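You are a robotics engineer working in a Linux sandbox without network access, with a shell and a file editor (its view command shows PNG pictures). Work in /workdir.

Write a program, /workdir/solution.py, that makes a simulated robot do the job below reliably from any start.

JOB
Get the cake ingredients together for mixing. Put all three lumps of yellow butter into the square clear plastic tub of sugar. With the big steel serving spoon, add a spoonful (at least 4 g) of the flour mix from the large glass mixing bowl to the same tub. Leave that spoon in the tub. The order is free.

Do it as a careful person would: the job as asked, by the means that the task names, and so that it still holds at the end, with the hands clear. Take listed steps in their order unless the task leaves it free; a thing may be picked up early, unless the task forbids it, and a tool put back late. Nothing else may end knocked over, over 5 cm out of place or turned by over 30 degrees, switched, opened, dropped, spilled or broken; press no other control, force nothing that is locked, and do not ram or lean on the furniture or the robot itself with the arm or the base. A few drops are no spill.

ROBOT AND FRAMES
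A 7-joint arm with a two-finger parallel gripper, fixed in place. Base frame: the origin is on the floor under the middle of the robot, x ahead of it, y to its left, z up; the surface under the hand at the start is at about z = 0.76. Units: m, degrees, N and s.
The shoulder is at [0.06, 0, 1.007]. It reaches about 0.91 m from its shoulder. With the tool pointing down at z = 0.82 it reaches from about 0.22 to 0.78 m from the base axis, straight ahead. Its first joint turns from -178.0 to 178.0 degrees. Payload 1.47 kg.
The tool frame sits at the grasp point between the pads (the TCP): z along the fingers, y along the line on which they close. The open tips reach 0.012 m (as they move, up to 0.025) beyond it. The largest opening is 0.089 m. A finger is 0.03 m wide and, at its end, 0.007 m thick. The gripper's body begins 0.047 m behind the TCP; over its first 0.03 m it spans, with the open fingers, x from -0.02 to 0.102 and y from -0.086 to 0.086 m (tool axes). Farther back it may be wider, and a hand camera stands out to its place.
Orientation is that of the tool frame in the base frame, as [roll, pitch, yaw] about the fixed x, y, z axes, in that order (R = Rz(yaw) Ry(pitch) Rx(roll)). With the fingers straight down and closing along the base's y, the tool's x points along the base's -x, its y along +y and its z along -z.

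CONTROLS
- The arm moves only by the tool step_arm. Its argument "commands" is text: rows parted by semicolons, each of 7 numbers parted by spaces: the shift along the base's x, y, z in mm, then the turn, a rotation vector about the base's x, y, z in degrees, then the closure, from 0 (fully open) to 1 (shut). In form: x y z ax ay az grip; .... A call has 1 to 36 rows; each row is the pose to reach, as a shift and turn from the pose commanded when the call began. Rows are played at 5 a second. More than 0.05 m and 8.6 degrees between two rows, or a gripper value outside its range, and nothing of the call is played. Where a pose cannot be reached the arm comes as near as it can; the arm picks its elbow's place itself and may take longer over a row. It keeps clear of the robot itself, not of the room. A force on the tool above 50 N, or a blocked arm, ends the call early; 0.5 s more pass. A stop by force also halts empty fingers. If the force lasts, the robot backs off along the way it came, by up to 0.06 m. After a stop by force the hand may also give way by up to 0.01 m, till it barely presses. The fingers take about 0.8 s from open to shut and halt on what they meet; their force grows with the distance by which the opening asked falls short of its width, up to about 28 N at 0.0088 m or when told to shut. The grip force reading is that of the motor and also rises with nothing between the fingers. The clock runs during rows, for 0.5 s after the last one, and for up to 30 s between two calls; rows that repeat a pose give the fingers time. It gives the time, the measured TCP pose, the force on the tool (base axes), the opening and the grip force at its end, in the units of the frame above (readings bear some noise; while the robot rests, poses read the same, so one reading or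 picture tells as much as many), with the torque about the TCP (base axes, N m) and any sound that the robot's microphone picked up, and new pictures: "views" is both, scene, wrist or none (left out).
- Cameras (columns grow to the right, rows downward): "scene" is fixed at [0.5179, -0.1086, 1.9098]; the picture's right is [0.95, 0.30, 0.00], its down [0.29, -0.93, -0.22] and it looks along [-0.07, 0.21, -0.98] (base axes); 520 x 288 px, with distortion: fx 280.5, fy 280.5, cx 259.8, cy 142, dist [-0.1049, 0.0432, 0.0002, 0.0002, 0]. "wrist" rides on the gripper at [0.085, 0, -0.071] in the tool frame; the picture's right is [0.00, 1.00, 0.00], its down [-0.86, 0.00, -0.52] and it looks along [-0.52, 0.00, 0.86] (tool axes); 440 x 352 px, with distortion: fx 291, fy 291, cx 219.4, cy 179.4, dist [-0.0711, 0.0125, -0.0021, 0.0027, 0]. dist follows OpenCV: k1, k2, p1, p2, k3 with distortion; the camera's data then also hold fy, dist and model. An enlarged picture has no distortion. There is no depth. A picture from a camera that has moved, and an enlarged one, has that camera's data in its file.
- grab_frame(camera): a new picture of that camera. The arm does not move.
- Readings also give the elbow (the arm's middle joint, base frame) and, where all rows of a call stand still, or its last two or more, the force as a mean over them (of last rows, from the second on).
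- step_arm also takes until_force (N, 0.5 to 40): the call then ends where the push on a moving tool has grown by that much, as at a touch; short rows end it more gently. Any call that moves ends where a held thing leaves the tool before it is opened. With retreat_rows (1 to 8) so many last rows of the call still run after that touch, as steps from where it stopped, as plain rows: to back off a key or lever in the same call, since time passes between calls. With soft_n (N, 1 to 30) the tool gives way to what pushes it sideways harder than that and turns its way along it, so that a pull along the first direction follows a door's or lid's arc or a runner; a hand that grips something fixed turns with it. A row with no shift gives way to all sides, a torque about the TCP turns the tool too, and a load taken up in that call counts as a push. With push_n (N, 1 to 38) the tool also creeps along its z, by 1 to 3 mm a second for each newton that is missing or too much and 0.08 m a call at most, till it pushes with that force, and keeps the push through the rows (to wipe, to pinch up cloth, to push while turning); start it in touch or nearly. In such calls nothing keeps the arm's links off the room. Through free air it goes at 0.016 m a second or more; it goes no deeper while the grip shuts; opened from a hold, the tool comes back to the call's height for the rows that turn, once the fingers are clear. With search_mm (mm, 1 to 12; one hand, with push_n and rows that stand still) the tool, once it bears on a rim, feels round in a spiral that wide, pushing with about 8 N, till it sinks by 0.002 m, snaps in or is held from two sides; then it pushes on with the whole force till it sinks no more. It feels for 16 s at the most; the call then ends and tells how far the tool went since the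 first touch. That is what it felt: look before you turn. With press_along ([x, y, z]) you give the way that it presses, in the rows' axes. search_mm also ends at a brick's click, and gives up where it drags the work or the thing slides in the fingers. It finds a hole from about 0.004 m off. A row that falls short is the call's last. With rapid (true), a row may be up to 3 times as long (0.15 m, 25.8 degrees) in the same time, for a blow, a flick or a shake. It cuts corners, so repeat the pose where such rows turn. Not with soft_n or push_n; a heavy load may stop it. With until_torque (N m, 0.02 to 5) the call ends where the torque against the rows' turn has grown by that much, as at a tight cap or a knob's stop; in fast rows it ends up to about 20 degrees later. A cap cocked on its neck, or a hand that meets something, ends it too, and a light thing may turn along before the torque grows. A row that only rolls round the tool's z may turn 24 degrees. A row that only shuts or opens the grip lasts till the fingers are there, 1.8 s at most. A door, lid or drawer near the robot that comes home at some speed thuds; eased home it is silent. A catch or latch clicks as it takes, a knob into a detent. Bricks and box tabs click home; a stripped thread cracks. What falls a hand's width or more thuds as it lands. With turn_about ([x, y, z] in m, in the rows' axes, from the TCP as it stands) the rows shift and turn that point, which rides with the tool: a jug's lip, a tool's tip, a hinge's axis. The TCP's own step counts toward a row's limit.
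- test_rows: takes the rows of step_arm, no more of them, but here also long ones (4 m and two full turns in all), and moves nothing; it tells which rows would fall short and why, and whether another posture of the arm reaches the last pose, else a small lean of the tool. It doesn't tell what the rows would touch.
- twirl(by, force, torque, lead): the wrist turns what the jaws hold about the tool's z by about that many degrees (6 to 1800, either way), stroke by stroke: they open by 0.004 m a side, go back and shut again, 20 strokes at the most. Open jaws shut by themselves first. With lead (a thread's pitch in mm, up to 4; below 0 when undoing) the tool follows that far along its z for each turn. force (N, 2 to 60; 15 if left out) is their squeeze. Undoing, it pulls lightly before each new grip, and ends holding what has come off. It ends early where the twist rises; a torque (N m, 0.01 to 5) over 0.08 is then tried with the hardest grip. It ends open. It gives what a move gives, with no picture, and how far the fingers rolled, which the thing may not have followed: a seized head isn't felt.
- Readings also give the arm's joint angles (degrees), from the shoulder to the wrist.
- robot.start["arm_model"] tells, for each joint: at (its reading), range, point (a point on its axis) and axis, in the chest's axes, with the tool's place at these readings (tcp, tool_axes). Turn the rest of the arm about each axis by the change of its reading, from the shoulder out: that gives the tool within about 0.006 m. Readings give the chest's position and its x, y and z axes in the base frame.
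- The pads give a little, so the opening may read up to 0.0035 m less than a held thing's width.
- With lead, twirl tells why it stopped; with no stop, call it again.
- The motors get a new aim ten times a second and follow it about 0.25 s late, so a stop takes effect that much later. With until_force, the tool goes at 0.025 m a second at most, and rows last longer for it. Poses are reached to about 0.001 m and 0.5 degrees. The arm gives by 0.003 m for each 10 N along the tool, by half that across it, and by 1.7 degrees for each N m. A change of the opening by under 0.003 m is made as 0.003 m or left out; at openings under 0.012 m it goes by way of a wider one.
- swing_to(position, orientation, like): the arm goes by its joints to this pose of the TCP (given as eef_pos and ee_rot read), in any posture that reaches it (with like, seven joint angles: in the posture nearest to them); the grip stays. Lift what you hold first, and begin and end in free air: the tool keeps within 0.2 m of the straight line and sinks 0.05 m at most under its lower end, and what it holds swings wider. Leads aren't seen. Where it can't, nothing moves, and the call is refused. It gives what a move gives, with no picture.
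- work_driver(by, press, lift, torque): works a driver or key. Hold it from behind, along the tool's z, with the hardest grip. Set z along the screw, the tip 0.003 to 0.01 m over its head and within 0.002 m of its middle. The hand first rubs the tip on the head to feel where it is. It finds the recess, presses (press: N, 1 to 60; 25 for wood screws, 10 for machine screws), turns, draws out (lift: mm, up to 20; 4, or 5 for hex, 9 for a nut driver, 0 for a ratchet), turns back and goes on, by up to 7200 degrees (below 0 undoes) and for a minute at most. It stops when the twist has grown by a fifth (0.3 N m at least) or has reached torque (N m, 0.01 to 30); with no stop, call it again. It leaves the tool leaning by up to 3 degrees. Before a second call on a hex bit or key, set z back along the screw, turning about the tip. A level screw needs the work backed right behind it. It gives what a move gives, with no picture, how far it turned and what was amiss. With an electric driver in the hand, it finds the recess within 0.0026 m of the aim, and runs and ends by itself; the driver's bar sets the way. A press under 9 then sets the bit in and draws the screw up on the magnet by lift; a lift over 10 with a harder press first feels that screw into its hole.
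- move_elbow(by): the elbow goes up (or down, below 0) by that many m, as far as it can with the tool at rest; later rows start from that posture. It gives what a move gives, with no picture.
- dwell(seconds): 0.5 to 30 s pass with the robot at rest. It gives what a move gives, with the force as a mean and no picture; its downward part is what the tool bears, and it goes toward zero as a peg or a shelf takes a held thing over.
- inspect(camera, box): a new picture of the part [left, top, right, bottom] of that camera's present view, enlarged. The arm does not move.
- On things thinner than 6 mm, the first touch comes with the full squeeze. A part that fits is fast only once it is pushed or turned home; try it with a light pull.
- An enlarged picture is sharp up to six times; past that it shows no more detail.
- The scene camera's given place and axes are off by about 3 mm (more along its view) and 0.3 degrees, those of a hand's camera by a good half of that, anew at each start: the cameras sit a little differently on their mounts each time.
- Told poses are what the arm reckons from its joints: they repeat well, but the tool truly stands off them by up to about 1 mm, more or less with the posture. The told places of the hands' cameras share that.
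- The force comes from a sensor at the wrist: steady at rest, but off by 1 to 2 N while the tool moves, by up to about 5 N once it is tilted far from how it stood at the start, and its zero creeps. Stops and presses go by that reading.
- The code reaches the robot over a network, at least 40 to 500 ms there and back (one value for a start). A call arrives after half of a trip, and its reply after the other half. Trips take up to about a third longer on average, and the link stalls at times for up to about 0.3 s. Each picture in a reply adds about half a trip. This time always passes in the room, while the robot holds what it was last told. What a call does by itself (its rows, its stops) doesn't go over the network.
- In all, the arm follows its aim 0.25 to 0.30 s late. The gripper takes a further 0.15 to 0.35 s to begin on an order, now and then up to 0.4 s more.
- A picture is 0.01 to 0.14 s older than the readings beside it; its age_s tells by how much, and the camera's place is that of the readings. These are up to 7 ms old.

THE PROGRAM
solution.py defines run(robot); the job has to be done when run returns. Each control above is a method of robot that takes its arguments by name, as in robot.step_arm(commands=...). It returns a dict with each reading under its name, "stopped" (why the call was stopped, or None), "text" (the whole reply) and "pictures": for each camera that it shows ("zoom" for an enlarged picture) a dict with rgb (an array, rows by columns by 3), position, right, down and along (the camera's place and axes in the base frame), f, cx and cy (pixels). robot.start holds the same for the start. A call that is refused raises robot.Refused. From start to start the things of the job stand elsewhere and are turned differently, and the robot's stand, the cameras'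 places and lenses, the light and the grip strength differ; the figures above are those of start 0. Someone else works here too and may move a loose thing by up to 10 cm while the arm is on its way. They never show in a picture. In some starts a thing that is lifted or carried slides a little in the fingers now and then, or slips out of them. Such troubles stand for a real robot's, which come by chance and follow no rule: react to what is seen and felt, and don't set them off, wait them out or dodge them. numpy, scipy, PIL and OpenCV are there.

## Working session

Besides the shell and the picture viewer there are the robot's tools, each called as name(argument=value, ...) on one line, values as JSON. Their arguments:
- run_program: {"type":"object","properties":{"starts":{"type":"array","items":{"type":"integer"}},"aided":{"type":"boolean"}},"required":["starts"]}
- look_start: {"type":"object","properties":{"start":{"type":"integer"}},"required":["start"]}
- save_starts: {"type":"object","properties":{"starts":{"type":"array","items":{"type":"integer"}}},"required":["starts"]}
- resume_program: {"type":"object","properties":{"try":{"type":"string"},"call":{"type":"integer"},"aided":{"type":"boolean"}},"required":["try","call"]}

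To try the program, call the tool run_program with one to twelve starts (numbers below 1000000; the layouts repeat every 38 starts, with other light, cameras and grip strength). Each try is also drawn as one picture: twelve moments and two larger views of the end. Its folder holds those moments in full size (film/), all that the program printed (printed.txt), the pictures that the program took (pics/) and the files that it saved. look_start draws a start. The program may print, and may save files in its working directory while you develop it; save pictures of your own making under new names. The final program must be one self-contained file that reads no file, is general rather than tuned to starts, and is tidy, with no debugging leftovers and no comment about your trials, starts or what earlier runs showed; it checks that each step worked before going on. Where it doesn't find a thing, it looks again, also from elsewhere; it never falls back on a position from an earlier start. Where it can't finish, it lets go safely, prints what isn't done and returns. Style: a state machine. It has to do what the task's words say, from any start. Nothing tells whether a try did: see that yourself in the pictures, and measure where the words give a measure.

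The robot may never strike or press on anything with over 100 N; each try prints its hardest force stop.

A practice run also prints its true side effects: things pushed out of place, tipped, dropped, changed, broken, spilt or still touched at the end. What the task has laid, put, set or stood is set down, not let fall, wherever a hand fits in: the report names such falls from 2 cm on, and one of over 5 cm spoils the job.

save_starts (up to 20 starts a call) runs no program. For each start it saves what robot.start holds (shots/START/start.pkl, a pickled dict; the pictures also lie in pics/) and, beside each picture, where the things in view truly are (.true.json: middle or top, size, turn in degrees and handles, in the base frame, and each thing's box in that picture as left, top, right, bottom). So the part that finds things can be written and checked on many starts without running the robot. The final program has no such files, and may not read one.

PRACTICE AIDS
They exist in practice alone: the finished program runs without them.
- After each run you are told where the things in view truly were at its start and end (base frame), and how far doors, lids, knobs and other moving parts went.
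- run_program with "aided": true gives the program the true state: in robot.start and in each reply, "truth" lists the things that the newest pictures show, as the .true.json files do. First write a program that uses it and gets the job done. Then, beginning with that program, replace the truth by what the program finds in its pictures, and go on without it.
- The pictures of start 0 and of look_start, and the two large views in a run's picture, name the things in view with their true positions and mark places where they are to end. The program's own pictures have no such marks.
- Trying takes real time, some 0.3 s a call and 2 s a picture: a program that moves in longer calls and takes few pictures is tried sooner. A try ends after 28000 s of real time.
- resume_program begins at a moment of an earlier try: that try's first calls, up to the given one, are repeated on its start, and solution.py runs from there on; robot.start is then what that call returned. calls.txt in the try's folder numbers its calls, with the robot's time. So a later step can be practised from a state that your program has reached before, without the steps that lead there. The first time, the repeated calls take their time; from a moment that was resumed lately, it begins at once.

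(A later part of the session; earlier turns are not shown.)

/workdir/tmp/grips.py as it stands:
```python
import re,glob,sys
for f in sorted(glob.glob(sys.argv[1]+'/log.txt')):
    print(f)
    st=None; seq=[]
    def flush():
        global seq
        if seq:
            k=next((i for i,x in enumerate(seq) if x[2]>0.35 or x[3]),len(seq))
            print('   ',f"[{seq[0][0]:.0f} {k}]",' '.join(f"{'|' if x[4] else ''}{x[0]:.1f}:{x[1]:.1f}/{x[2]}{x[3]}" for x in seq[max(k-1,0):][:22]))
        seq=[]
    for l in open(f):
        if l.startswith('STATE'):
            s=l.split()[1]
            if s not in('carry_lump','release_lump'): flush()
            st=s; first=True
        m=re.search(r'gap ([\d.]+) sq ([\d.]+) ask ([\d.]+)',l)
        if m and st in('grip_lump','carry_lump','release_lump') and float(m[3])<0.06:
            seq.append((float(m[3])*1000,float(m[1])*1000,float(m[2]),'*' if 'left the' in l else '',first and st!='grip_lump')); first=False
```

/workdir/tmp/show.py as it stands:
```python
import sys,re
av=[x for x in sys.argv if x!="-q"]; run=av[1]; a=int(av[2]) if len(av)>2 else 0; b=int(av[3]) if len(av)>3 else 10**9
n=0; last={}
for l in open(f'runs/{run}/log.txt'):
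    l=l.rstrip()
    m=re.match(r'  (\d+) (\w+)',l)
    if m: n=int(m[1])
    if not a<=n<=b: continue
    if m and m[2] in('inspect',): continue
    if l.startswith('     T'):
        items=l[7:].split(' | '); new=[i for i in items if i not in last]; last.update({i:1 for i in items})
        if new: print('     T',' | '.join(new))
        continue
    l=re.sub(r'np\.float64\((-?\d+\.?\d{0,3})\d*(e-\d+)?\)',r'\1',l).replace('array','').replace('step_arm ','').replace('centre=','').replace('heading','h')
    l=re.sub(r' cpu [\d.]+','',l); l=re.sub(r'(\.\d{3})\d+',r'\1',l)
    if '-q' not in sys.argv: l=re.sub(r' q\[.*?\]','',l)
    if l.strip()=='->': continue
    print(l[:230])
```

run_program(starts=[104,106,107,108,109,110,111,112,113,114,115,116], aided=true)

```text
start 104: the program ran to its end; ended at 333 s after 150 calls; force stops 0; side effects: none; picture: runs/028_start104/film.png
truly, at the start (base frame, m): butter piece middle [0.45, 0.432, 0.784], turned -29.0 degrees; clear plastic tub middle [0.603, 0.242, 0.831], turned -165.0 degrees; butter piece middle [0.545, 0.559, 0.789], turned 76.0 degrees; butter piece middle [0.628, 0.484, 0.782], turned -174.0 degrees; steel serving spoon middle [0.702, -0.01, 0.833], turned -173.0 degrees; large glass mixing bowl middle [0.654, -0.017, 0.813], turned -90.0 degrees
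truly, at the end (base frame, m): butter piece middle [0.622, 0.274, 0.797], turned -82.0 degrees; clear plastic tub middle [0.603, 0.242, 0.831], turned -165.0 degrees; butter piece middle [0.584, 0.257, 0.803], turned 28.0 degrees; butter piece middle [0.628, 0.224, 0.79], turned -52.0 degrees; steel serving spoon middle [0.62, 0.272, 0.869], turned -119.0 degrees; large glass mixing bowl middle [0.654, -0.017, 0.813], turned -90.0 degrees; salt mill plunger middle [0.718, 0.4, 0.878], slid to -0.0 (shut 0.0, open 0.016); steel salt mill middle [0.718, 0.4, 0.812], turned -90.0 degrees; baking powder lid middle [0.794, 0.052, 0.857], turned -105.0 degrees; strawberry middle [0.776, 0.31, 0.781], turned 8.0 degrees; strawberry middle [0.797, 0.278, 0.78], turned -134.0 degrees; strawberry middle [0.794, 0.328, 0.784], turned 71.0 degrees; strawberry middle [0.817, 0.264, 0.788], turned -168.0 degrees; strawberry middle [0.807, 0.351, 0.797], turned -40.0 degrees; strawberry middle [0.827, 0.325, 0.804], turned 44.0 degrees; strawberry middle [0.78, 0.354, 0.781], turned 33.0 degrees
truly, parts that move: salt mill plunger slides from 0 (shut) to 16 (open) mm: -0 at the start, -0 to -0 on the way, -0 at the end; kitchen scale tare button slides from 0 (shut) to 2 (open) mm: -0 at the start, -0 to -0 on the way, -0 at the end
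grip_lump: the held thing slipped out of the fingers
grip_lump: the lump is not between the fingers
release_lump: the held thing slipped out of the fingers
Done: the butter, a spoonful of flour and the spoon are in the tub.

start 106: the program ran to its end; ended at 480 s after 203 calls; force stops 0; side effects: none; picture: runs/028_start106/film.png
truly, at the start (base frame, m): butter piece middle [0.541, 0.214, 0.784], turned 78.0 degrees; clear plastic tub middle [0.49, 0.051, 0.831], turned 60.0 degrees; butter piece middle [0.656, 0.136, 0.789], turned 166.0 degrees; butter piece middle [0.569, 0.456, 0.782], turned 163.0 degrees; steel serving spoon middle [0.752, -0.11, 0.833], turned -173.0 degrees; large glass mixing bowl middle [0.704, -0.117, 0.813], turned -90.0 degrees
truly, at the end (base frame, m): butter piece middle [0.482, 0.07, 0.793], turned 1.0 degrees; clear plastic tub middle [0.49, 0.051, 0.831], turned 60.0 degrees; butter piece middle [0.47, 0.041, 0.809], turned -89.0 degrees; butter piece middle [0.526, 0.061, 0.794], turned -152.0 degrees; steel serving spoon middle [0.482, 0.085, 0.87], turned -74.0 degrees; large glass mixing bowl middle [0.704, -0.117, 0.813], turned -90.0 degrees; baking powder lid middle [0.844, -0.048, 0.857], turned -105.0 degrees
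truly, parts that move: salt mill plunger slides from 0 (shut) to 16 (open) mm: -0 at the start, -0 to -0 on the way, -0 at the end
release_lump: the held thing slipped out of the fingers
grip_lump: the lump is not between the fingers
grip_lump: the held thing slipped out of the fingers
Done: the butter, a spoonful of flour and the spoon are in the tub.

start 107: the program ran to its end; ended at 382 s after 139 calls; force stops 0; side effects: none; picture: runs/028_start107/film.png
truly, at the start (base frame, m): butter piece middle [0.123, 0.603, 0.784], turned 51.0 degrees; clear plastic tub middle [0.345, 0.61, 0.831], turned -29.0 degrees; butter piece middle [0.016, 0.876, 0.789], turned -89.0 degrees; butter piece middle [0.076, 0.556, 0.782], turned -152.0 degrees; steel serving spoon middle [0.539, 0.525, 0.833], turned -128.0 degrees; large glass mixing bowl middle [0.51, 0.486, 0.813], turned -45.0 degrees
truly, at the end (base frame, m): butter piece middle [0.306, 0.596, 0.81], turned 48.0 degrees; clear plastic tub middle [0.344, 0.61, 0.831], turned -29.0 degrees; butter piece middle [0.345, 0.617, 0.789], turned 80.0 degrees; butter piece middle [0.336, 0.64, 0.813], turned -65.0 degrees; steel serving spoon middle [0.336, 0.643, 0.869], turned -75.0 degrees; large glass mixing bowl middle [0.51, 0.486, 0.813], turned -45.0 degrees; salt mill plunger middle [0.259, 0.826, 0.878], slid to -0.0 (shut 0.0, open 0.016); baking powder lid middle [0.56, 0.634, 0.857], turned -60.0 degrees; white baking powder tub middle [0.56, 0.634, 0.81], turned -60.0 degrees; steel salt mill middle [0.259, 0.826, 0.812], turned -45.0 degrees; strawberry middle [0.364, 0.803, 0.781], turned 53.0 degrees; strawberry middle [0.426, 0.8, 0.788], turned -123.0 degrees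; strawberry middle [0.402, 0.795, 0.78], turned -89.0 degrees; gold butter wrapper middle [0.493, 0.707, 0.788], turned -67.0 degrees; strawberry middle [0.399, 0.823, 0.784], turned -17.0 degrees; strawberry middle [0.43, 0.84, 0.804], turned -63.0 degrees
truly, parts that move: salt mill plunger slides from 0 (shut) to 16 (open) mm: -0 at the start, -0 to -0 on the way, -0 at the end
release_lump: the arm did not reach its pose (it fell short)
Done: the butter, a spoonful of flour and the spoon are in the tub.

start 108: the program ran to its end; ended at 306 s after 148 calls; force stops 0; side effects: none; picture: runs/028_start108/film.png
truly, at the start (base frame, m): butter piece middle [0.453, 0.318, 0.784], turned -23.0 degrees; clear plastic tub middle [0.576, 0.174, 0.831], turned -163.0 degrees; butter piece middle [0.586, 0.577, 0.789], turned 117.0 degrees; butter piece middle [0.614, 0.29, 0.782], turned -132.0 degrees; steel serving spoon middle [0.752, -0.06, 0.833], turned -173.0 degrees; large glass mixing bowl middle [0.704, -0.067, 0.813], turned -90.0 degrees
truly, at the end (base frame, m): butter piece middle [0.584, 0.199, 0.797], turned 57.0 degrees; clear plastic tub middle [0.576, 0.172, 0.831], turned -162.0 degrees; butter piece middle [0.555, 0.188, 0.818], turned 94.0 degrees; butter piece middle [0.596, 0.154, 0.798], turned 110.0 degrees; steel serving spoon middle [0.593, 0.2, 0.871], turned -118.0 degrees; large glass mixing bowl middle [0.704, -0.067, 0.813], turned -90.0 degrees; salt mill plunger middle [0.768, 0.35, 0.878], slid to -0.0 (shut 0.0, open 0.016); steel salt mill middle [0.768, 0.35, 0.812], turned -90.0 degrees; baking powder lid middle [0.844, 0.002, 0.857], turned -105.0 degrees; strawberry middle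 [0.826, 0.26, 0.781], turned 8.0 degrees; strawberry middle [0.847, 0.228, 0.78], turned -134.0 degrees; strawberry middle [0.844, 0.278, 0.784], turned 71.0 degrees; strawberry middle [0.867, 0.214, 0.788], turned -168.0 degrees; strawberry middle [0.83, 0.304, 0.781], turned 33.0 degrees; strawberry middle [0.857, 0.301, 0.797], turned -40.0 degrees; strawberry middle [0.864, 0.249, 0.784], turned -62.0 degrees
truly, parts that move: salt mill plunger slides from 0 (shut) to 16 (open) mm: -0 at the start, -0 to -0 on the way, -0 at the end; kitchen scale tare button slides from 0 (shut) to 2 (open) mm: -0 at the start, -0 to -0 on the way, -0 at the end
Done: the butter, a spoonful of flour and the spoon are in the tub.

start 109: the program ran to its end; ended at 304 s after 136 calls; force stops 0; side effects: none; picture: runs/028_start109/film.png
truly, at the start (base frame, m): butter piece middle [0.623, 0.392, 0.784], turned 17.0 degrees; clear plastic tub middle [0.517, 0.232, 0.831], turned 96.0 degrees; butter piece middle [0.503, 0.35, 0.789], turned -37.0 degrees; butter piece middle [0.654, 0.151, 0.782], turned -136.0 degrees; steel serving spoon middle [0.702, -0.06, 0.833], turned -173.0 degrees; large glass mixing bowl middle [0.654, -0.067, 0.813], turned -90.0 degrees
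truly, at the end (base frame, m): butter piece middle [0.485, 0.261, 0.81], turned -61.0 degrees; clear plastic tub middle [0.517, 0.232, 0.831], turned 96.0 degrees; butter piece middle [0.511, 0.214, 0.788], turned -34.0 degrees; butter piece middle [0.538, 0.258, 0.801], turned -9.0 degrees; steel serving spoon middle [0.491, 0.253, 0.868], turned -39.0 degrees; large glass mixing bowl middle [0.654, -0.067, 0.813], turned -90.0 degrees; salt mill plunger middle [0.718, 0.351, 0.878], slid to -0.0 (shut 0.0, open 0.016); steel salt mill middle [0.718, 0.351, 0.812], turned -90.0 degrees; strawberry middle [0.776, 0.26, 0.781], turned 8.0 degrees; strawberry middle [0.78, 0.304, 0.781], turned 33.0 degrees; strawberry middle [0.794, 0.278, 0.784], turned 71.0 degrees; strawberry middle [0.806, 0.301, 0.797], turned -40.0 degrees; strawberry middle [0.797, 0.228, 0.78], turned -134.0 degrees; strawberry middle [0.827, 0.275, 0.804], turned 44.0 degrees; strawberry middle [0.814, 0.249, 0.784], turned -62.0 degrees; baking powder lid middle [0.794, 0.002, 0.857], turned -105.0 degrees
truly, parts that move: salt mill plunger slides from 0 (shut) to 16 (open) mm: -0 at the start, -0 to -0 on the way, -0 at the end
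Done: the butter, a spoonful of flour and the spoon are in the tub.

start 110: the program ran to its end; ended at 339 s after 151 calls; force stops 0; side effects: none; picture: runs/028_start110/film.png
truly, at the start (base frame, m): butter piece middle [0.598, 0.402, 0.784], turned -29.0 degrees; clear plastic tub middle [0.678, 0.144, 0.831], turned 112.0 degrees; butter piece middle [0.602, 0.478, 0.789], turned 23.0 degrees; butter piece middle [0.596, 0.298, 0.782], turned 64.0 degrees; steel serving spoon middle [0.752, -0.06, 0.833], turned -173.0 degrees; large glass mixing bowl middle [0.704, -0.067, 0.813], turned -90.0 degrees
truly, at the end (base frame, m): butter piece middle [0.713, 0.126, 0.829], turned -8.0 degrees; clear plastic tub middle [0.678, 0.144, 0.831], turned 112.0 degrees; butter piece middle [0.656, 0.147, 0.802], turned -106.0 degrees; butter piece middle [0.7, 0.144, 0.793], turned 62.0 degrees; steel serving spoon middle [0.693, 0.174, 0.871], turned -114.0 degrees; large glass mixing bowl middle [0.704, -0.067, 0.813], turned -90.0 degrees; salt mill plunger middle [0.768, 0.35, 0.878], slid to -0.0 (shut 0.0, open 0.016); baking powder lid middle [0.844, 0.002, 0.857], turned -105.0 degrees; steel salt mill middle [0.768, 0.35, 0.812], turned -90.0 degrees; white baking powder tub middle [0.844, 0.002, 0.81], turned -105.0 degrees; strawberry middle [0.826, 0.26, 0.781], turned 8.0 degrees; strawberry middle [0.867, 0.214, 0.788], turned -168.0 degrees; strawberry middle [0.847, 0.228, 0.78], turned -134.0 degrees; gold butter wrapper middle [0.848, 0.101, 0.788], turned -112.0 degrees; strawberry middle [0.898, 0.24, 0.804], turned -108.0 degrees; strawberry middle [0.864, 0.249, 0.784], turned -62.0 degrees
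truly, parts that move: salt mill plunger slides from 0 (shut) to 16 (open) mm: -0 at the start, -0 to -0 on the way, -0 at the end
Done: the butter, a spoonful of flour and the spoon are in the tub.

start 111: the program ran to its end; ended at 471 s after 226 calls; force stops 0; side effects: none; picture: runs/028_start111/film.png
truly, at the start (base frame, m): butter piece middle [0.393, 0.229, 0.784], turned 121.0 degrees; clear plastic tub middle [0.468, 0.021, 0.831], turned -72.0 degrees; butter piece middle [0.586, 0.208, 0.789], turned 132.0 degrees; butter piece middle [0.72, 0.19, 0.782], turned -94.0 degrees; steel serving spoon middle [0.652, -0.31, 0.833], turned -173.0 degrees; large glass mixing bowl middle [0.604, -0.317, 0.813], turned -90.0 degrees; salt mill plunger middle [0.668, 0.1, 0.878], slid to -0.0 (shut 0.0, open 0.016)
truly, at the end (base frame, m): butter piece middle [0.451, -0.01, 0.794], turned 109.0 degrees; clear plastic tub middle [0.469, 0.02, 0.831], turned -72.0 degrees; butter piece middle [0.502, 0.012, 0.798], turned 55.0 degrees; butter piece middle [0.453, 0.031, 0.788], turned -110.0 degrees; steel serving spoon middle [0.453, -0.011, 0.87], turned 64.0 degrees; large glass mixing bowl middle [0.604, -0.317, 0.813], turned -90.0 degrees; salt mill plunger middle [0.668, 0.1, 0.878], slid to -0.0 (shut 0.0, open 0.016); steel salt mill middle [0.668, 0.1, 0.812], turned -90.0 degrees; strawberry middle [0.726, 0.01, 0.781], turned 8.0 degrees; strawberry middle [0.73, 0.054, 0.781], turned 33.0 degrees; strawberry middle [0.756, 0.051, 0.797], turned -40.0 degrees; strawberry middle [0.744, 0.028, 0.784], turned 71.0 degrees; strawberry middle [0.747, -0.022, 0.78], turned -134.0 degrees; strawberry middle [0.777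, 0.025, 0.804], turned 44.0 degrees; strawberry middle [0.764, -0.001, 0.784], turned -62.0 degrees; strawberry middle [0.756, 0.078, 0.78], turned -70.0 degrees
truly, parts that move: salt mill plunger slides from 0 (shut) to 16 (open) mm: -0 at the start, -0 to -0 on the way, -0 at the end; kitchen scale tare button slides from 0 (shut) to 2 (open) mm: -0 at the start, -0 to -0 on the way, -0 at the end
grip_lump: the lump is not between the fingers
carry_lump: the held thing slipped out of the fingers
grip_lump: the held thing slipped out of the fingers
Done: the butter, a spoonful of flour and the spoon are in the tub.

start 112: the program ran to its end; ended at 373 s after 159 calls; force stops 0; side effects: none; picture: runs/028_start112/film.png
truly, at the start (base frame, m): butter piece middle [0.307, 0.346, 0.784], turned 166.0 degrees; clear plastic tub middle [0.445, 0.113, 0.831], turned 156.0 degrees; butter piece middle [0.31, 0.501, 0.789], turned 146.0 degrees; butter piece middle [0.518, 0.329, 0.782], turned -21.0 degrees; steel serving spoon middle [0.702, -0.06, 0.833], turned -173.0 degrees; large glass mixing bowl middle [0.654, -0.067, 0.813], turned -90.0 degrees
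truly, at the end (base frame, m): butter piece middle [0.461, 0.126, 0.792], turned -126.0 degrees; clear plastic tub middle [0.444, 0.112, 0.831], turned 156.0 degrees; butter piece middle [0.428, 0.108, 0.796], turned 43.0 degrees; butter piece middle [0.464, 0.092, 0.801], turned 2.0 degrees; steel serving spoon middle [0.464, 0.087, 0.873], turned 114.0 degrees; large glass mixing bowl middle [0.654, -0.067, 0.813], turned -90.0 degrees; baking powder lid middle [0.794, 0.002, 0.857], turned -105.0 degrees
truly, parts that move: salt mill plunger slides from 0 (shut) to 16 (open) mm: -0 at the start, -0 to -0 on the way, -0 at the end
grip_lump: the lump is not between the fingers
Done: the butter, a spoonful of flour and the spoon are in the tub.

start 113: the program ran to its end; ended at 619 s after 137 calls; force stops 0; side effects: none; picture: runs/028_start113/film.png
truly, at the start (base frame, m): butter piece middle [0.436, -0.626, 0.784], turned 59.0 degrees; clear plastic tub middle [0.219, -0.635, 0.831], turned 170.0 degrees; butter piece middle [0.634, -0.611, 0.789], turned 170.0 degrees; butter piece middle [0.367, -0.637, 0.782], turned 93.0 degrees; steel serving spoon middle [-0.01, -0.702, 0.833], turned 97.0 degrees; large glass mixing bowl middle [-0.017, -0.654, 0.813], turned 180.0 degrees
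truly, at the end (base frame, m): butter piece middle [0.436, -0.626, 0.784], turned 59.0 degrees; clear plastic tub middle [0.219, -0.635, 0.831], turned 170.0 degrees; butter piece middle [0.631, -0.673, 0.789], turned 165.0 degrees; butter piece middle [0.367, -0.637, 0.782], turned 93.0 degrees; steel serving spoon middle [-0.01, -0.702, 0.833], turned 97.0 degrees; large glass mixing bowl middle [-0.017, -0.654, 0.813], turned 180.0 degrees
truly, parts that move: salt mill plunger slides from 0 (shut) to 16 (open) mm: -0 at the start, -0 to -0 on the way, -0 at the end
grip_lump: the lump is not between the fingers
size_up_lump: no way was found to grip the lump
size_up_lump: no way was found to grip the lump
size_up_lump: no way was found to grip the lump
size_up_lump: no way was found to grip the lump
size_up_lump: no way was found to grip the lump
size_up_lump: no way was found to grip the lump
size_up_lump: no way was found to grip the lump
size_up_lump: no way was found to grip the lump
size_up_lump: no way was found to grip the lump
size_up_lump: no way was found to grip the lump
size_up_lump: no way was found to grip the lump
size_up_lump: no way was found to grip the lump
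size_up_lump: no way was found to grip the lump
size_up_lump: no way was found to grip the lump
size_up_lump: no way was found to grip the lump
Not done. Not known to be in the tub: 3 of the lumps of butter, a spoonful of flour, the spoon.

start 114: the program ran to its end; ended at 313 s after 138 calls; force stops 0; side effects: none; picture: runs/028_start114/film.png
truly, at the start (base frame, m): butter piece middle [0.321, 0.377, 0.784], turned 103.0 degrees; clear plastic tub middle [0.593, 0.16, 0.831], turned 107.0 degrees; butter piece middle [0.673, 0.537, 0.789], turned -97.0 degrees; butter piece middle [0.437, 0.208, 0.782], turned -145.0 degrees; steel serving spoon middle [0.702, -0.06, 0.833], turned -173.0 degrees; large glass mixing bowl middle [0.654, -0.067, 0.813], turned -90.0 degrees
truly, at the end (base frame, m): butter piece middle [0.615, 0.145, 0.801], turned 73.0 degrees; clear plastic tub middle [0.594, 0.16, 0.831], turned 107.0 degrees; butter piece middle [0.581, 0.163, 0.791], turned -139.0 degrees; butter piece middle [0.608, 0.185, 0.806], turned 97.0 degrees; steel serving spoon middle [0.61, 0.189, 0.866], turned -118.0 degrees; large glass mixing bowl middle [0.654, -0.067, 0.813], turned -90.0 degrees; salt mill plunger middle [0.718, 0.35, 0.878], slid to -0.0 (shut 0.0, open 0.016); baking powder lid middle [0.794, 0.002, 0.857], turned -105.0 degrees; steel salt mill middle [0.718, 0.35, 0.812], turned -90.0 degrees; strawberry middle [0.776, 0.26, 0.781], turned 8.0 degrees; strawberry middle [0.797, 0.228, 0.78], turned -134.0 degrees; strawberry middle [0.817, 0.214, 0.788], turned -168.0 degrees; strawberry middle [0.794, 0.278, 0.784], turned 71.0 degrees; white baking powder tub middle [0.794, 0.002, 0.81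], turned -105.0 degrees; gold butter wrapper middle [0.798, 0.101, 0.788], turned -112.0 degrees; strawberry middle [0.814, 0.249, 0.784], turned -62.0 degrees
truly, parts that move: salt mill plunger slides from 0 (shut) to 16 (open) mm: -0 at the start, -0 to -0 on the way, -0 at the end
Done: the butter, a spoonful of flour and the spoon are in the tub.

start 115: the program ran to its end; ended at 335 s after 150 calls; force stops 0; side effects: none; picture: runs/028_start115/film.png
truly, at the start (base frame, m): butter piece middle [0.582, 0.056, 0.784], turned 80.0 degrees; clear plastic tub middle [0.564, 0.229, 0.831], turned 91.0 degrees; butter piece middle [0.426, 0.171, 0.789], turned 54.0 degrees; butter piece middle [0.507, 0.385, 0.782], turned 13.0 degrees; steel serving spoon middle [0.702, -0.11, 0.833], turned -173.0 degrees; large glass mixing bowl middle [0.654, -0.117, 0.813], turned -90.0 degrees
truly, at the end (base frame, m): butter piece middle [0.537, 0.202, 0.798], turned 60.0 degrees; clear plastic tub middle [0.565, 0.228, 0.831], turned 91.0 degrees; butter piece middle [0.593, 0.219, 0.795], turned 40.0 degrees; butter piece middle [0.545, 0.246, 0.792], turned 16.0 degrees; steel serving spoon middle [0.595, 0.26, 0.883], turned -133.0 degrees; large glass mixing bowl middle [0.654, -0.117, 0.813], turned -90.0 degrees; salt mill plunger middle [0.718, 0.3, 0.878], slid to -0.0 (shut 0.0, open 0.016); steel salt mill middle [0.718, 0.3, 0.812], turned -90.0 degrees; strawberry middle [0.776, 0.21, 0.781], turned 8.0 degrees; strawberry middle [0.78, 0.254, 0.781], turned 33.0 degrees; strawberry middle [0.807, 0.251, 0.797], turned -40.0 degrees; strawberry middle [0.794, 0.228, 0.784], turned 71.0 degrees; strawberry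 middle [0.827, 0.225, 0.804], turned 44.0 degrees; strawberry middle [0.797, 0.178, 0.78], turned -134.0 degrees; strawberry middle [0.806, 0.278, 0.78], turned -70.0 degrees; strawberry middle [0.814, 0.199, 0.784], turned -62.0 degrees
truly, parts that move: salt mill plunger slides from 0 (shut) to 16 (open) mm: -0 at the start, -0 to -0 on the way, -0 at the end
Done: the butter, a spoonful of flour and the spoon are in the tub.

start 116: the program ran to its end; ended at 348 s after 148 calls; force stops 0; side effects: none; picture: runs/028_start116/film.png
truly, at the start (base frame, m): butter piece middle [0.562, 0.408, 0.784], turned 121.0 degrees; clear plastic tub middle [0.496, 0.191, 0.831], turned 58.0 degrees; butter piece middle [0.316, 0.279, 0.789], turned -64.0 degrees; butter piece middle [0.655, 0.262, 0.782], turned -24.0 degrees; steel serving spoon middle [0.702, -0.11, 0.833], turned -173.0 degrees; large glass mixing bowl middle [0.654, -0.117, 0.813], turned -90.0 degrees
truly, at the end (base frame, m): butter piece middle [0.513, 0.166, 0.798], turned 41.0 degrees; clear plastic tub middle [0.496, 0.191, 0.831], turned 58.0 degrees; butter piece middle [0.484, 0.212, 0.796], turned -65.0 degrees; butter piece middle [0.465, 0.17, 0.807], turned 91.0 degrees; steel serving spoon middle [0.506, 0.149, 0.881], turned 102.0 degrees; large glass mixing bowl middle [0.654, -0.117, 0.813], turned -90.0 degrees; salt mill plunger middle [0.718, 0.3, 0.878], slid to -0.0 (shut 0.0, open 0.016); steel salt mill middle [0.718, 0.3, 0.812], turned -90.0 degrees; strawberry middle [0.776, 0.21, 0.781], turned 8.0 degrees; strawberry middle [0.78, 0.254, 0.781], turned 33.0 degrees; strawberry middle [0.794, 0.228, 0.784], turned 71.0 degrees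; strawberry middle [0.807, 0.251, 0.797], turned -40.0 degrees; strawberry middle [0.797, 0.178, 0.78], turned -134.0 degrees
truly, parts that move: salt mill plunger slides from 0 (shut) to 16 (open) mm: -0 at the start, -0 to -0 on the way, -0 at the end
Done: the butter, a spoonful of flour and the spoon are in the tub.
```

```bash
cd /workdir; python tmp/grips.py 'runs/028*' | cut -c1-230; for s in 104 106 111; do echo == $s; python tmp/show.py 028_start$s | grep -B3 -A7 '^!! .*slipped' | grep -v 'swing_to\|grab_frame' | cut -c1-180; done; echo == 107;  python tmp/show.py 028_start107 -q | grep -B8 -A10 'did not reach' | cut -c1-220
```

```text
runs/028_start104/log.txt
    [58 15] 50.6:51.2/0.1 50.1:49.9/0.4 49.6:49.3/0.0 49.1:49.3/0.1 48.6:48.3/0.3 48.1:48.3/0.1 47.6:47.7/0.7 43.4:45.1/6.2 43.4:44.5/4.2*
    [40 0] |40.3:43.5/8.1 40.2:43.5/8.0 |40.2:43.5/7.8 40.2:43.5/7.4 54.5:54.7/0.1 54.5:54.7/0.1
    [58 3] 58.2:57.9/0.2
    [58 9] 38.3:38.4/0.1 37.8:37.6/1.2 33.9:36.5/5.9 33.9:36.5/6.4 33.9:36.5/5.7 |33.9:36.5/6.3 |33.9:33.6/0.1*
    [47 14] 40.4:40.8/0.1 39.9:40.3/0.7 35.7:38.4/7.1 35.7:38.4/7.6 35.7:38.4/7.7 |35.7:38.4/7.5 |35.7:38.4/7.9 35.7:38.4/7.5 49.4:49.9/0.0 49.4:49.9/0.1
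runs/028_start106/log.txt
    [47 20] 37.6:37.6/0.0 37.1:37.2/0.8 32.9:35.2/7.8 32.9:35.2/7.6 32.9:35.2/7.1 |32.9:35.2/7.2 |32.9:34.8/6.2 32.9:34.1/4.5*
    [33 0] |32.9:34.1/4.4 |32.9:34.1/4.4 32.9:34.1/4.6 45.1:44.9/0.1 45.1:44.9/0.1
    [58 3] 58.4:58.3/0.0
    [60 18] 51.4:51.9/0.0 50.9:51.3/1.1 46.9:48.8/5.7 46.9:48.8/6.1 46.9:47.3/0.2*
    [44 16] 36.6:36.7/0.0 36.1:36.7/0.7 31.9:34.3/8.7 31.9:34.3/8.1 31.9:33.7/6.6 |31.9:33.7/6.5 |31.9:33.7/6.3 31.9:33.7/6.7 44.7:44.4/0.0 44.7:44.4/0.2
    [60 13] 53.5:53.7/0.1 53.0:53.2/0.8 48.9:50.8/6.5 48.9:50.8/6.5 48.9:50.8/6.6 |48.9:50.8/6.8 |48.9:50.8/6.6 48.9:50.8/6.1
runs/028_start107/log.txt
    [60 14] 53.4:53.6/0.1 52.9:52.8/1.1 48.9:50.4/5.4 48.9:50.4/6.0 48.9:50.4/5.4 |48.9:50.4/5.6 |48.9:50.4/5.5 48.9:50.4/5.7
    [43 14] 36.7:36.8/0.2 36.2:36.0/0.7 32.0:34.4/7.4 32.1:34.4/7.3 32.1:34.0/5.7 |32.1:34.0/6.0 |32.1:34.0/6.3 32.1:34.0/6.0 45.0:45.2/0.0 45.0:45.2/0.1
    [44 15] 36.7:37.2/0.1 36.2:36.8/0.7 32.0:34.8/9.5 32.1:34.8/9.4 32.1:34.8/9.4 |32.1:34.8/8.6 |32.1:34.8/8.6
    [32 0] |32.1:34.8/8.8 |32.1:34.8/8.2 32.1:34.8/8.9 45.8:46.0/0.1 45.8:46.0/0.0
runs/028_start108/log.txt
    [45 15] 38.2:38.4/0.1 37.7:37.7/1.2 33.9:35.7/5.9 33.8:35.7/6.4 33.8:35.7/6.8 |33.8:35.7/6.7 |33.8:35.7/6.5 33.8:35.7/6.6 46.7:47.3/0.1 46.7:47.3/0.0
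    [53 22] 42.2:42.5/0.1 41.7:42.2/0.9 37.6:40.5/7.0 37.6:40.1/7.0 37.6:40.1/6.3 |37.6:40.1/6.7 |37.6:40.1/6.5 37.6:40.1/5.8 51.1:51.3/0.1 51.1:51.3/0.1
    [45 18] 36.9:36.7/0.3 36.4:36.4/1.0 32.4:34.7/8.2 32.3:34.7/8.2 32.3:34.7/8.5 |32.3:34.7/7.7 |32.3:34.7/8.1 32.3:34.7/7.8 45.7:46.2/0.1 45.7:46.2/0.1
runs/028_start109/log.txt
    [60 5] 57.8:58.0/0.0 57.3:57.2/0.4 56.8:56.8/0.0 56.3:56.4/0.1 55.8:56.0/0.1 55.3:54.8/0.1 54.8:54.8/0.1 54.3:54.8/0.3 53.8:54.0/0.1 53.3:53.2/0.8 49.1:50.8/4.4 45.9:49.6/10.0 45.9:49.6/10.0 45.9:49.6/9.6 |45.9:49.6/10.0 |45.9
    [50 17] 42.3:42.8/0.0 41.8:41.6/0.5 37.6:39.6/5.8 37.6:39.6/5.9 37.6:39.6/5.4 |37.6:39.6/5.5 |37.6:39.6/5.9 37.6:39.6/5.1 50.6:51.2/0.0 50.6:51.2/0.1
    [48 5] 46.3:46.4/0.1 45.8:45.6/0.5 41.5:42.0/0.1 41.0:41.6/0.0 40.5:41.2/1.0 36.5:39.6/7.1 36.6:39.6/6.1 36.6:39.6/6.1 |36.6:39.6/6.7 |36.6:39.6/6.5 36.6:39.6/6.5 50.6:51.2/0.2 50.6:51.2/0.1
runs/028_start110/log.txt
    [49 26] 36.7:37.2/0.2 36.2:36.5/1.2 32.3:34.8/7.6 32.3:34.8/7.6 32.3:34.8/7.6 |32.3:34.8/7.3 |32.3:34.8/8.1 32.3:34.8/7.4 45.8:45.1/0.0 45.8:45.1/0.1
    [48 14] 41.4:42.0/0.1 40.9:41.3/0.7 36.7:39.1/5.8 36.7:39.1/6.4 36.7:39.1/6.1 |36.7:39.1/5.7 |36.7:39.1/5.3 36.7:39.1/5.4 50.1:50.4/0.1 50.1:50.4/0.1
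    [46 16] 38.1:37.9/0.0 37.6:37.7/0.5 33.3:36.0/7.7 33.3:36.0/7.6 33.3:36.0/7.6 |33.3:36.0/6.8 |33.3:36.0/7.3 33.3:36.0/7.9 47.0:47.3/0.0 47.0:47.3/0.1
runs/028_start111/log.txt
    [46 20] 37.0:37.3/0.1 36.5:37.0/0.5 32.2:34.7/8.9 32.2:34.7/9.3 32.2:34.7/9.8 |32.2:30.7/0.1*
    [49 19] 40.2:40.3/0.0 39.7:39.6/0.8 35.6:38.3/6.7 35.6:38.3/7.2 35.6:38.3/6.8 |35.6:38.3/6.9 |35.6:38.3/7.4 35.6:38.3/7.2 49.3:49.5/0.0 49.3:49.5/0.1
    [59 13] 37.3:37.3/0.0 36.8:37.0/0.4 36.3:37.0/0.2 35.8:36.3/1.0 31.8:34.3/10.3 31.8:34.3/9.9 31.8:34.3/9.3 |31.8:34.3/10.1 |31.8:34.3/10.3 31.8:34.3/9.9 45.3:45.5/0.0 45.3:45.5/0.0
    [49 16] 41.8:41.9/0.0 41.3:41.6/0.6 37.1:39.9/6.8 37.0:39.9/6.5 37.0:27.1/0.1*
    [45 16] 37.6:37.6/0.0 37.1:37.3/0.9 33.0:35.6/7.1 33.0:35.6/6.9 33.0:35.6/6.8 |33.0:35.6/7.0 |33.0:35.6/7.0 33.0:35.6/6.7 46.6:47.2/0.3 46.6:47.2/0.0
runs/028_start112/log.txt
    [47 20] 37.3:37.7/0.1 36.8:37.2/1.1 32.9:35.6/6.9 32.9:35.6/6.6 32.9:35.6/6.5 |32.9:35.6/6.5 |32.9:35.6/6.3 32.9:35.6/6.7 46.6:46.8/0.1 46.6:46.8/0.1
    [60 12] 54.1:54.0/0.1 53.6:53.6/0.9 49.5:51.2/6.2 49.6:51.2/5.9 49.6:51.2/5.9 |49.6:51.2/4.9 |49.6:51.2/6.2 49.6:51.2/5.7
    [47 13] 40.8:41.2/0.1 40.3:40.7/0.7 36.2:38.8/6.4 36.1:38.8/6.8 36.1:38.8/6.6 |36.1:38.8/6.0 |36.1:38.8/5.7 36.1:38.8/6.0 49.8:50.4/0.1 49.8:50.4/0.1
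runs/028_start113/log.txt
    [51 3] 51.1:50.8/0.1
runs/028_start114/log.txt
    [60 9] 55.7:56.0/0.1 55.2:55.2/0.5 50.9:52.4/2.4 47.7:50.8/8.0 47.8:50.8/8.5 47.8:50.8/8.5 |47.8:50.8/8.2 |47.8:50.8/8.5 47.8:50.8/8.0
    [47 15] 40.3:40.8/0.1 39.8:40.0/0.5 35.5:38.0/7.6 35.5:38.0/7.0 35.5:38.0/6.9 |35.5:38.0/7.2 |35.5:38.0/7.3 35.5:38.0/7.1 49.0:49.6/0.1 49.0:49.6/0.0
    [44 17] 36.3:36.4/0.3 35.8:36.0/0.7 31.6:34.4/7.2 31.6:34.4/7.9 31.6:34.4/8.1 |31.6:34.4/7.6 |31.6:34.4/7.8 31.6:34.4/8.0 45.4:45.6/0.0 45.4:45.6/0.1
runs/028_start115/log.txt
    [44 20] 34.7:34.7/0.1 34.2:34.3/1.6 30.6:33.1/6.2 30.5:33.1/6.0 30.5:33.1/6.3 |30.5:33.1/6.2 |30.5:33.1/6.7 30.5:33.1/6.3 44.1:44.5/0.1 44.1:44.5/0.1
    [49 24] 37.5:37.8/0.0 37.0:37.1/0.6 32.8:35.1/8.2 32.8:35.1/8.2 32.8:35.1/8.2 |32.8:35.1/8.6 |32.8:35.1/8.2 32.8:35.1/8.3 46.1:45.6/0.1 46.1:45.6/0.0
    [48 15] 41.1:41.3/0.1 40.6:40.6/1.1 36.7:38.2/5.4 36.7:38.2/4.5 36.7:38.2/5.1 |36.7:38.2/4.1 |36.7:38.2/4.2 36.7:38.2/4.9 49.2:49.1/0.1 49.2:49.1/0.0
runs/028_start116/log.txt
    [60 16] 36.3:36.3/0.3 35.8:36.3/0.5 31.5:34.1/7.7 31.5:34.1/10.0 31.5:34.1/9.7 |31.5:34.1/10.2 |31.5:34.1/10.4 31.5:34.1/10.7 45.1:45.1/0.1 45.1:45.1/0.0
    [48 17] 40.2:40.0/0.0 39.7:39.6/0.5 35.4:36.3/4.2 32.2:35.2/12.3 35.4:36.7/4.0 32.2:34.3/8.2 32.2:34.1/7.9 32.2:34.1/7.4 |32.2:34.1/8.1 |32.2:34.1/7.3 32.2:34.1/7.2 45.1:45.5/0.0 45.1:45.5/0.1
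    [46 19] 36.8:36.3/0.1 36.3:36.3/0.5 32.0:34.3/8.6 32.0:34.3/8.3 32.0:34.3/8.3 |32.0:34.3/8.1 |32.0:34.3/8.6 32.0:34.3/8.1 45.3:45.5/0.1 45.3:45.5/0.0
== 104
  33 t68.5 p[0.548, 0.563, 0.791] rot[179.9, -15.0, 26.2] F[0.0, 0.0, 0.4] gap 0.047 sq 0.7 ask 0.047
  34 t69.6 p[0.548, 0.563, 0.791] rot[179.9, -15.0, 26.1] F[0.1, 0.0, 0.9] gap 0.045 sq 6.2 ask 0.043
  35 t71.0 p[0.548, 0.563, 0.798] rot[179.9, -15.0, 26.1] F[0.0, -0.1, -0.5] gap 0.044 sq 4.2 ask 0.043 stopped in row 4: the held thing left the tool
!! grip_lump: the held thing slipped out of the fingers
STATE recover
  36 dwell t72.7 p[0.548, 0.563, 0.798] rot[179.9, -15.0, 26.2] F[-0.03, -0.06, -0.44] M[0.03, 0.01, 0.0] gap 0.044 sq 3.5
STATE carry_lump
  37 t74.0 p[0.548, 0.563, 0.798] rot[179.9, -15.0, 26.2] F[0.0, -0.1, 0.1] gap 0.043 sq 8.1 ask 0.040
  38 t80.2 p[0.594, 0.246, 0.990] rot[179.9, 10.1, -29.8] F[0.1, -0.5, -1.1] gap 0.043 sq 8.0 ask 0.040
     T piece [0.588, 0.251, 0.99] y28.0 t25
--
   -> Tub(([0.603, 0.242, 0.902]), yaw=15.072)
STATE release_lump
  84 t188.0 p[0.612, 0.236, 0.952] rot[179.8, -9.8, -29.6] F[-0.2, 0.0, 0.1] gap 0.033 sq 0.1 ask 0.033 stopped in row 4: the held thing left the tool
!! release_lump: the held thing slipped out of the fingers
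STATE recover
  85 dwell t189.7 p[0.612, 0.236, 0.952] rot[179.8, -9.9, -29.6] F[-0.07, 0.06, 0.0] M[-0.01, -0.01, 0.01] gap 0.033 sq 0.1
  86 t190.8 p[0.612, 0.236, 0.952] rot[179.8, -9.9, -29.6] F[0.0, 0.0, 0.0] gap 0.044 sq 0.1 ask 0.044
  87 t193.1 p[0.612, 0.236, 1.022] rot[179.8, -9.9, -29.6] F[-0.3, 0.0, 0.0] gap 0.044 sq 0.0 ask 0.044
STATE survey
  88 t198.3 p[0.296, -0.347, 1.099] rot[179.9, -10.1, -55.8] F[0.0, 0.0, -0.3] gap 0.044 sq 0.1 ask 0.044
== 106
STATE release_lump
  39 t88.8 p[0.501, 0.051, 0.951] rot[180.0, -10.0, 15.1] F[-0.2, 0.1, -0.2] gap 0.034 sq 6.2 ask 0.032
  40 t92.8 p[0.501, 0.052, 0.874] rot[180.0, -9.9, 15.1] F[0.0, 0.2, -0.5] gap 0.034 sq 4.5 ask 0.032 stopped in row 12: the held thing left the tool
!! release_lump: the held thing slipped out of the fingers
STATE recover
  41 dwell t94.7 p[0.501, 0.052, 0.874] rot[180.0, -10.0, 15.1] F[0.01, 0.29, -0.44] M[-0.04, -0.02, 0.01] gap 0.034 sq 4.4
STATE carry_lump
  42 t99.3 p[0.484, 0.047, 0.990] rot[179.8, 10.0, 15.0] F[0.1, 0.3, -0.4] gap 0.034 sq 4.4 ask 0.032
     T piece [0.48, 0.046, 0.979] y16.0 t8
   -> Tub(([0.491, 0.049, 0.902]), yaw=-29.527)
--
  96 t222.6 p[0.721, 0.216, 0.791] rot[179.1, -54.8, -5.7] F[0.1, 0.1, 0.6] gap 0.048 sq 5.7 ask 0.046
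  97 t224.6 p[0.720, 0.216, 0.798] rot[179.2, -54.8, -5.8] F[-0.1, 0.5, -0.5] gap 0.048 sq 6.1 ask 0.046
  98 t226.7 p[0.720, 0.216, 0.846] rot[179.1, -54.9, -5.7] F[0.1, 0.1, 0.3] gap 0.047 sq 0.2 ask 0.046 stopped in row 6: the held thing left the tool
!! grip_lump: the held thing slipped out of the fingers
STATE recover
  99 dwell t228.6 p[0.720, 0.216, 0.845] rot[179.1, -54.9, -5.7] F[0.17, 0.22, 0.24] M[0.01, 0.07, 0.02] gap 0.047 sq 0.1
  100 t230.4 p[0.720, 0.216, 0.845] rot[179.1, -54.9, -5.7] F[0.2, 0.2, 0.3] gap 0.058 sq 0.0 ask 0.058
  101 t232.9 p[0.721, 0.216, 0.916] rot[-179.7, -55.0, -6.7] F[0.2, 0.3, 0.1] gap 0.058 sq 0.0 ask 0.058
STATE survey
  102 t239.4 p[0.234, -0.381, 1.1] rot[-179.8, -10.1, -65.5] F[0.1, 0.3, 0.0] gap 0.058 sq 0.0 ask 0.058
== 111
STATE carry_lump
  51 t106.3 p[0.433, 0.071, 0.990] rot[-179.7, 2.3, 3.4] F[-0.2, -0.1, 0.1] gap 0.030 sq 0.1 ask 0.032 stopped in row 20: the held thing left the tool
     >> heard: thud
!! carry_lump: the held thing slipped out of the fingers
STATE recover
  52 dwell t107.8 p[0.432, 0.071, 0.990] rot[-179.7, 2.3, 3.5] F[-0.41, -0.3, 0.21] M[0.05, -0.07, 0.0] gap 0.030 sq 0.1
  53 t108.8 p[0.432, 0.071, 0.990] rot[-179.7, 2.3, 3.5] F[-0.4, -0.2, 0.2] gap 0.041 sq 0.1 ask 0.041
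STATE survey
  54 t113.7 p[0.111, -0.416, 1.099] rot[179.9, -10.1, -82.8] F[-0.1, -0.1, 0.1] gap 0.041 sq 0.2 ask 0.041
--
  157 t318.3 p[0.358, 0.064, 0.794] rot[180.0, 30.1, 132.6] F[-0.6, -0.5, 3.1] gap 0.039 sq 6.8 ask 0.037
  158 t319.9 p[0.358, 0.064, 0.802] rot[180.0, 30.1, 132.6] F[-0.2, -0.2, -0.2] gap 0.039 sq 6.5 ask 0.037
  159 t322.2 p[0.329, 0.095, 0.912] rot[-179.9, 30.3, 132.9] F[0.1, 0.1, 0.0] gap 0.027 sq 0.1 ask 0.037 stopped in row 10: the held thing left the tool
!! grip_lump: the held thing slipped out of the fingers
STATE recover
  160 dwell t323.8 p[0.329, 0.095, 0.912] rot[-179.9, 30.3, 132.9] F[0.08, -0.05, 0.05] M[0.03, 0.03, 0.0] gap 0.037 sq 0.1
  161 t325.1 p[0.33, 0.095, 0.912] rot[-179.9, 30.3, 132.9] F[0.1, -0.2, 0.0] gap 0.047 sq 0.0 ask 0.048
  162 t327.3 p[0.329, 0.096, 0.982] rot[-179.9, 30.3, 132.9] F[-0.1, -0.2, 0.1] gap 0.047 sq 0.1 ask 0.048
STATE survey
  163 t334.7 p[0.111, -0.416, 1.100] rot[-179.8, -9.9, -82.8] F[-0.4, -0.2, 0.2] gap 0.047 sq 0.1 ask 0.048
== 107
STATE carry_lump
  102 t268.4 p[0.366, 0.617, 0.990] rot[179.9, 10.0, -164.0] F[-0.4, -0.2, -0.3] gap 0.034 sq 8.6 ask 0.032 q[58, 43, 15, 54, -18, 78, -124]
  103 grab_frame wrist
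     T piece [0.374, 0.619, 0.983] y-166.0 t25 | piece [0.341, 0.617, 0.791] y61.0 t92 | piece [0.335, 0.639, 0.816] y-70.0 t69
   -> Tub(([0.346, 0.609, 0.902]), yaw=-28.643)
STATE release_lump
  104 t277.0 p[0.358, 0.612, 0.981] rot[179.6, 6.9, 143.1] F[0.0, -0.4, -0.2] gap 0.034 sq 8.6 ask 0.032 q[65, 60, 6, 24, -12, 98, -76]
     >> out of reach, approached as far as the arm can: row 9 (row 9: the arm is stretched; short by 0.002 m and 8.0 degrees)
!! release_lump: the arm did not reach its pose (it fell short)
STATE recover
  105 dwell t278.9 p[0.358, 0.612, 0.981] rot[179.6, 6.9, 143.2] F[-0.12, -0.33, -0.3] M[0.06, -0.04, 0.02] gap 0.034 sq 8.4 q[65, 60, 7, 24, -12, 98, -76]
STATE carry_lump
  106 t288.2 p[0.339, 0.606, 0.990] rot[179.9, -0.2, 16.4] F[-0.2, -0.2, -0.2] gap 0.034 sq 8.8 ask 0.032 q[69, 46, -9, 47, 6, 88, 46]
  107 grab_frame wrist
     T piece [0.334, 0.605, 0.982] y14.0 t15 | piece [0.341, 0.617, 0.791] y65.0 t92 | piece [0.335, 0.639, 0.816] y-71.0 t70
   -> Tub(([0.346, 0.611, 0.902]), yaw=-29.205)
STATE release_lump
  108 t296.0 p[0.338, 0.608, 0.952] rot[179.9, -0.2, 15.9] F[-0.3, -0.4, -0.4] gap 0.034 sq 8.2 ask 0.032 q[70, 45, -9, 55, 6, 80, 47]
  109 t300.5 p[0.338, 0.608, 0.871] rot[179.9, -0.2, 15.9] F[-0.4, -0.6, -0.5] gap 0.034 sq 8.9 ask 0.032 q[72, 46, -10, 66, 8, 68, 46]
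```

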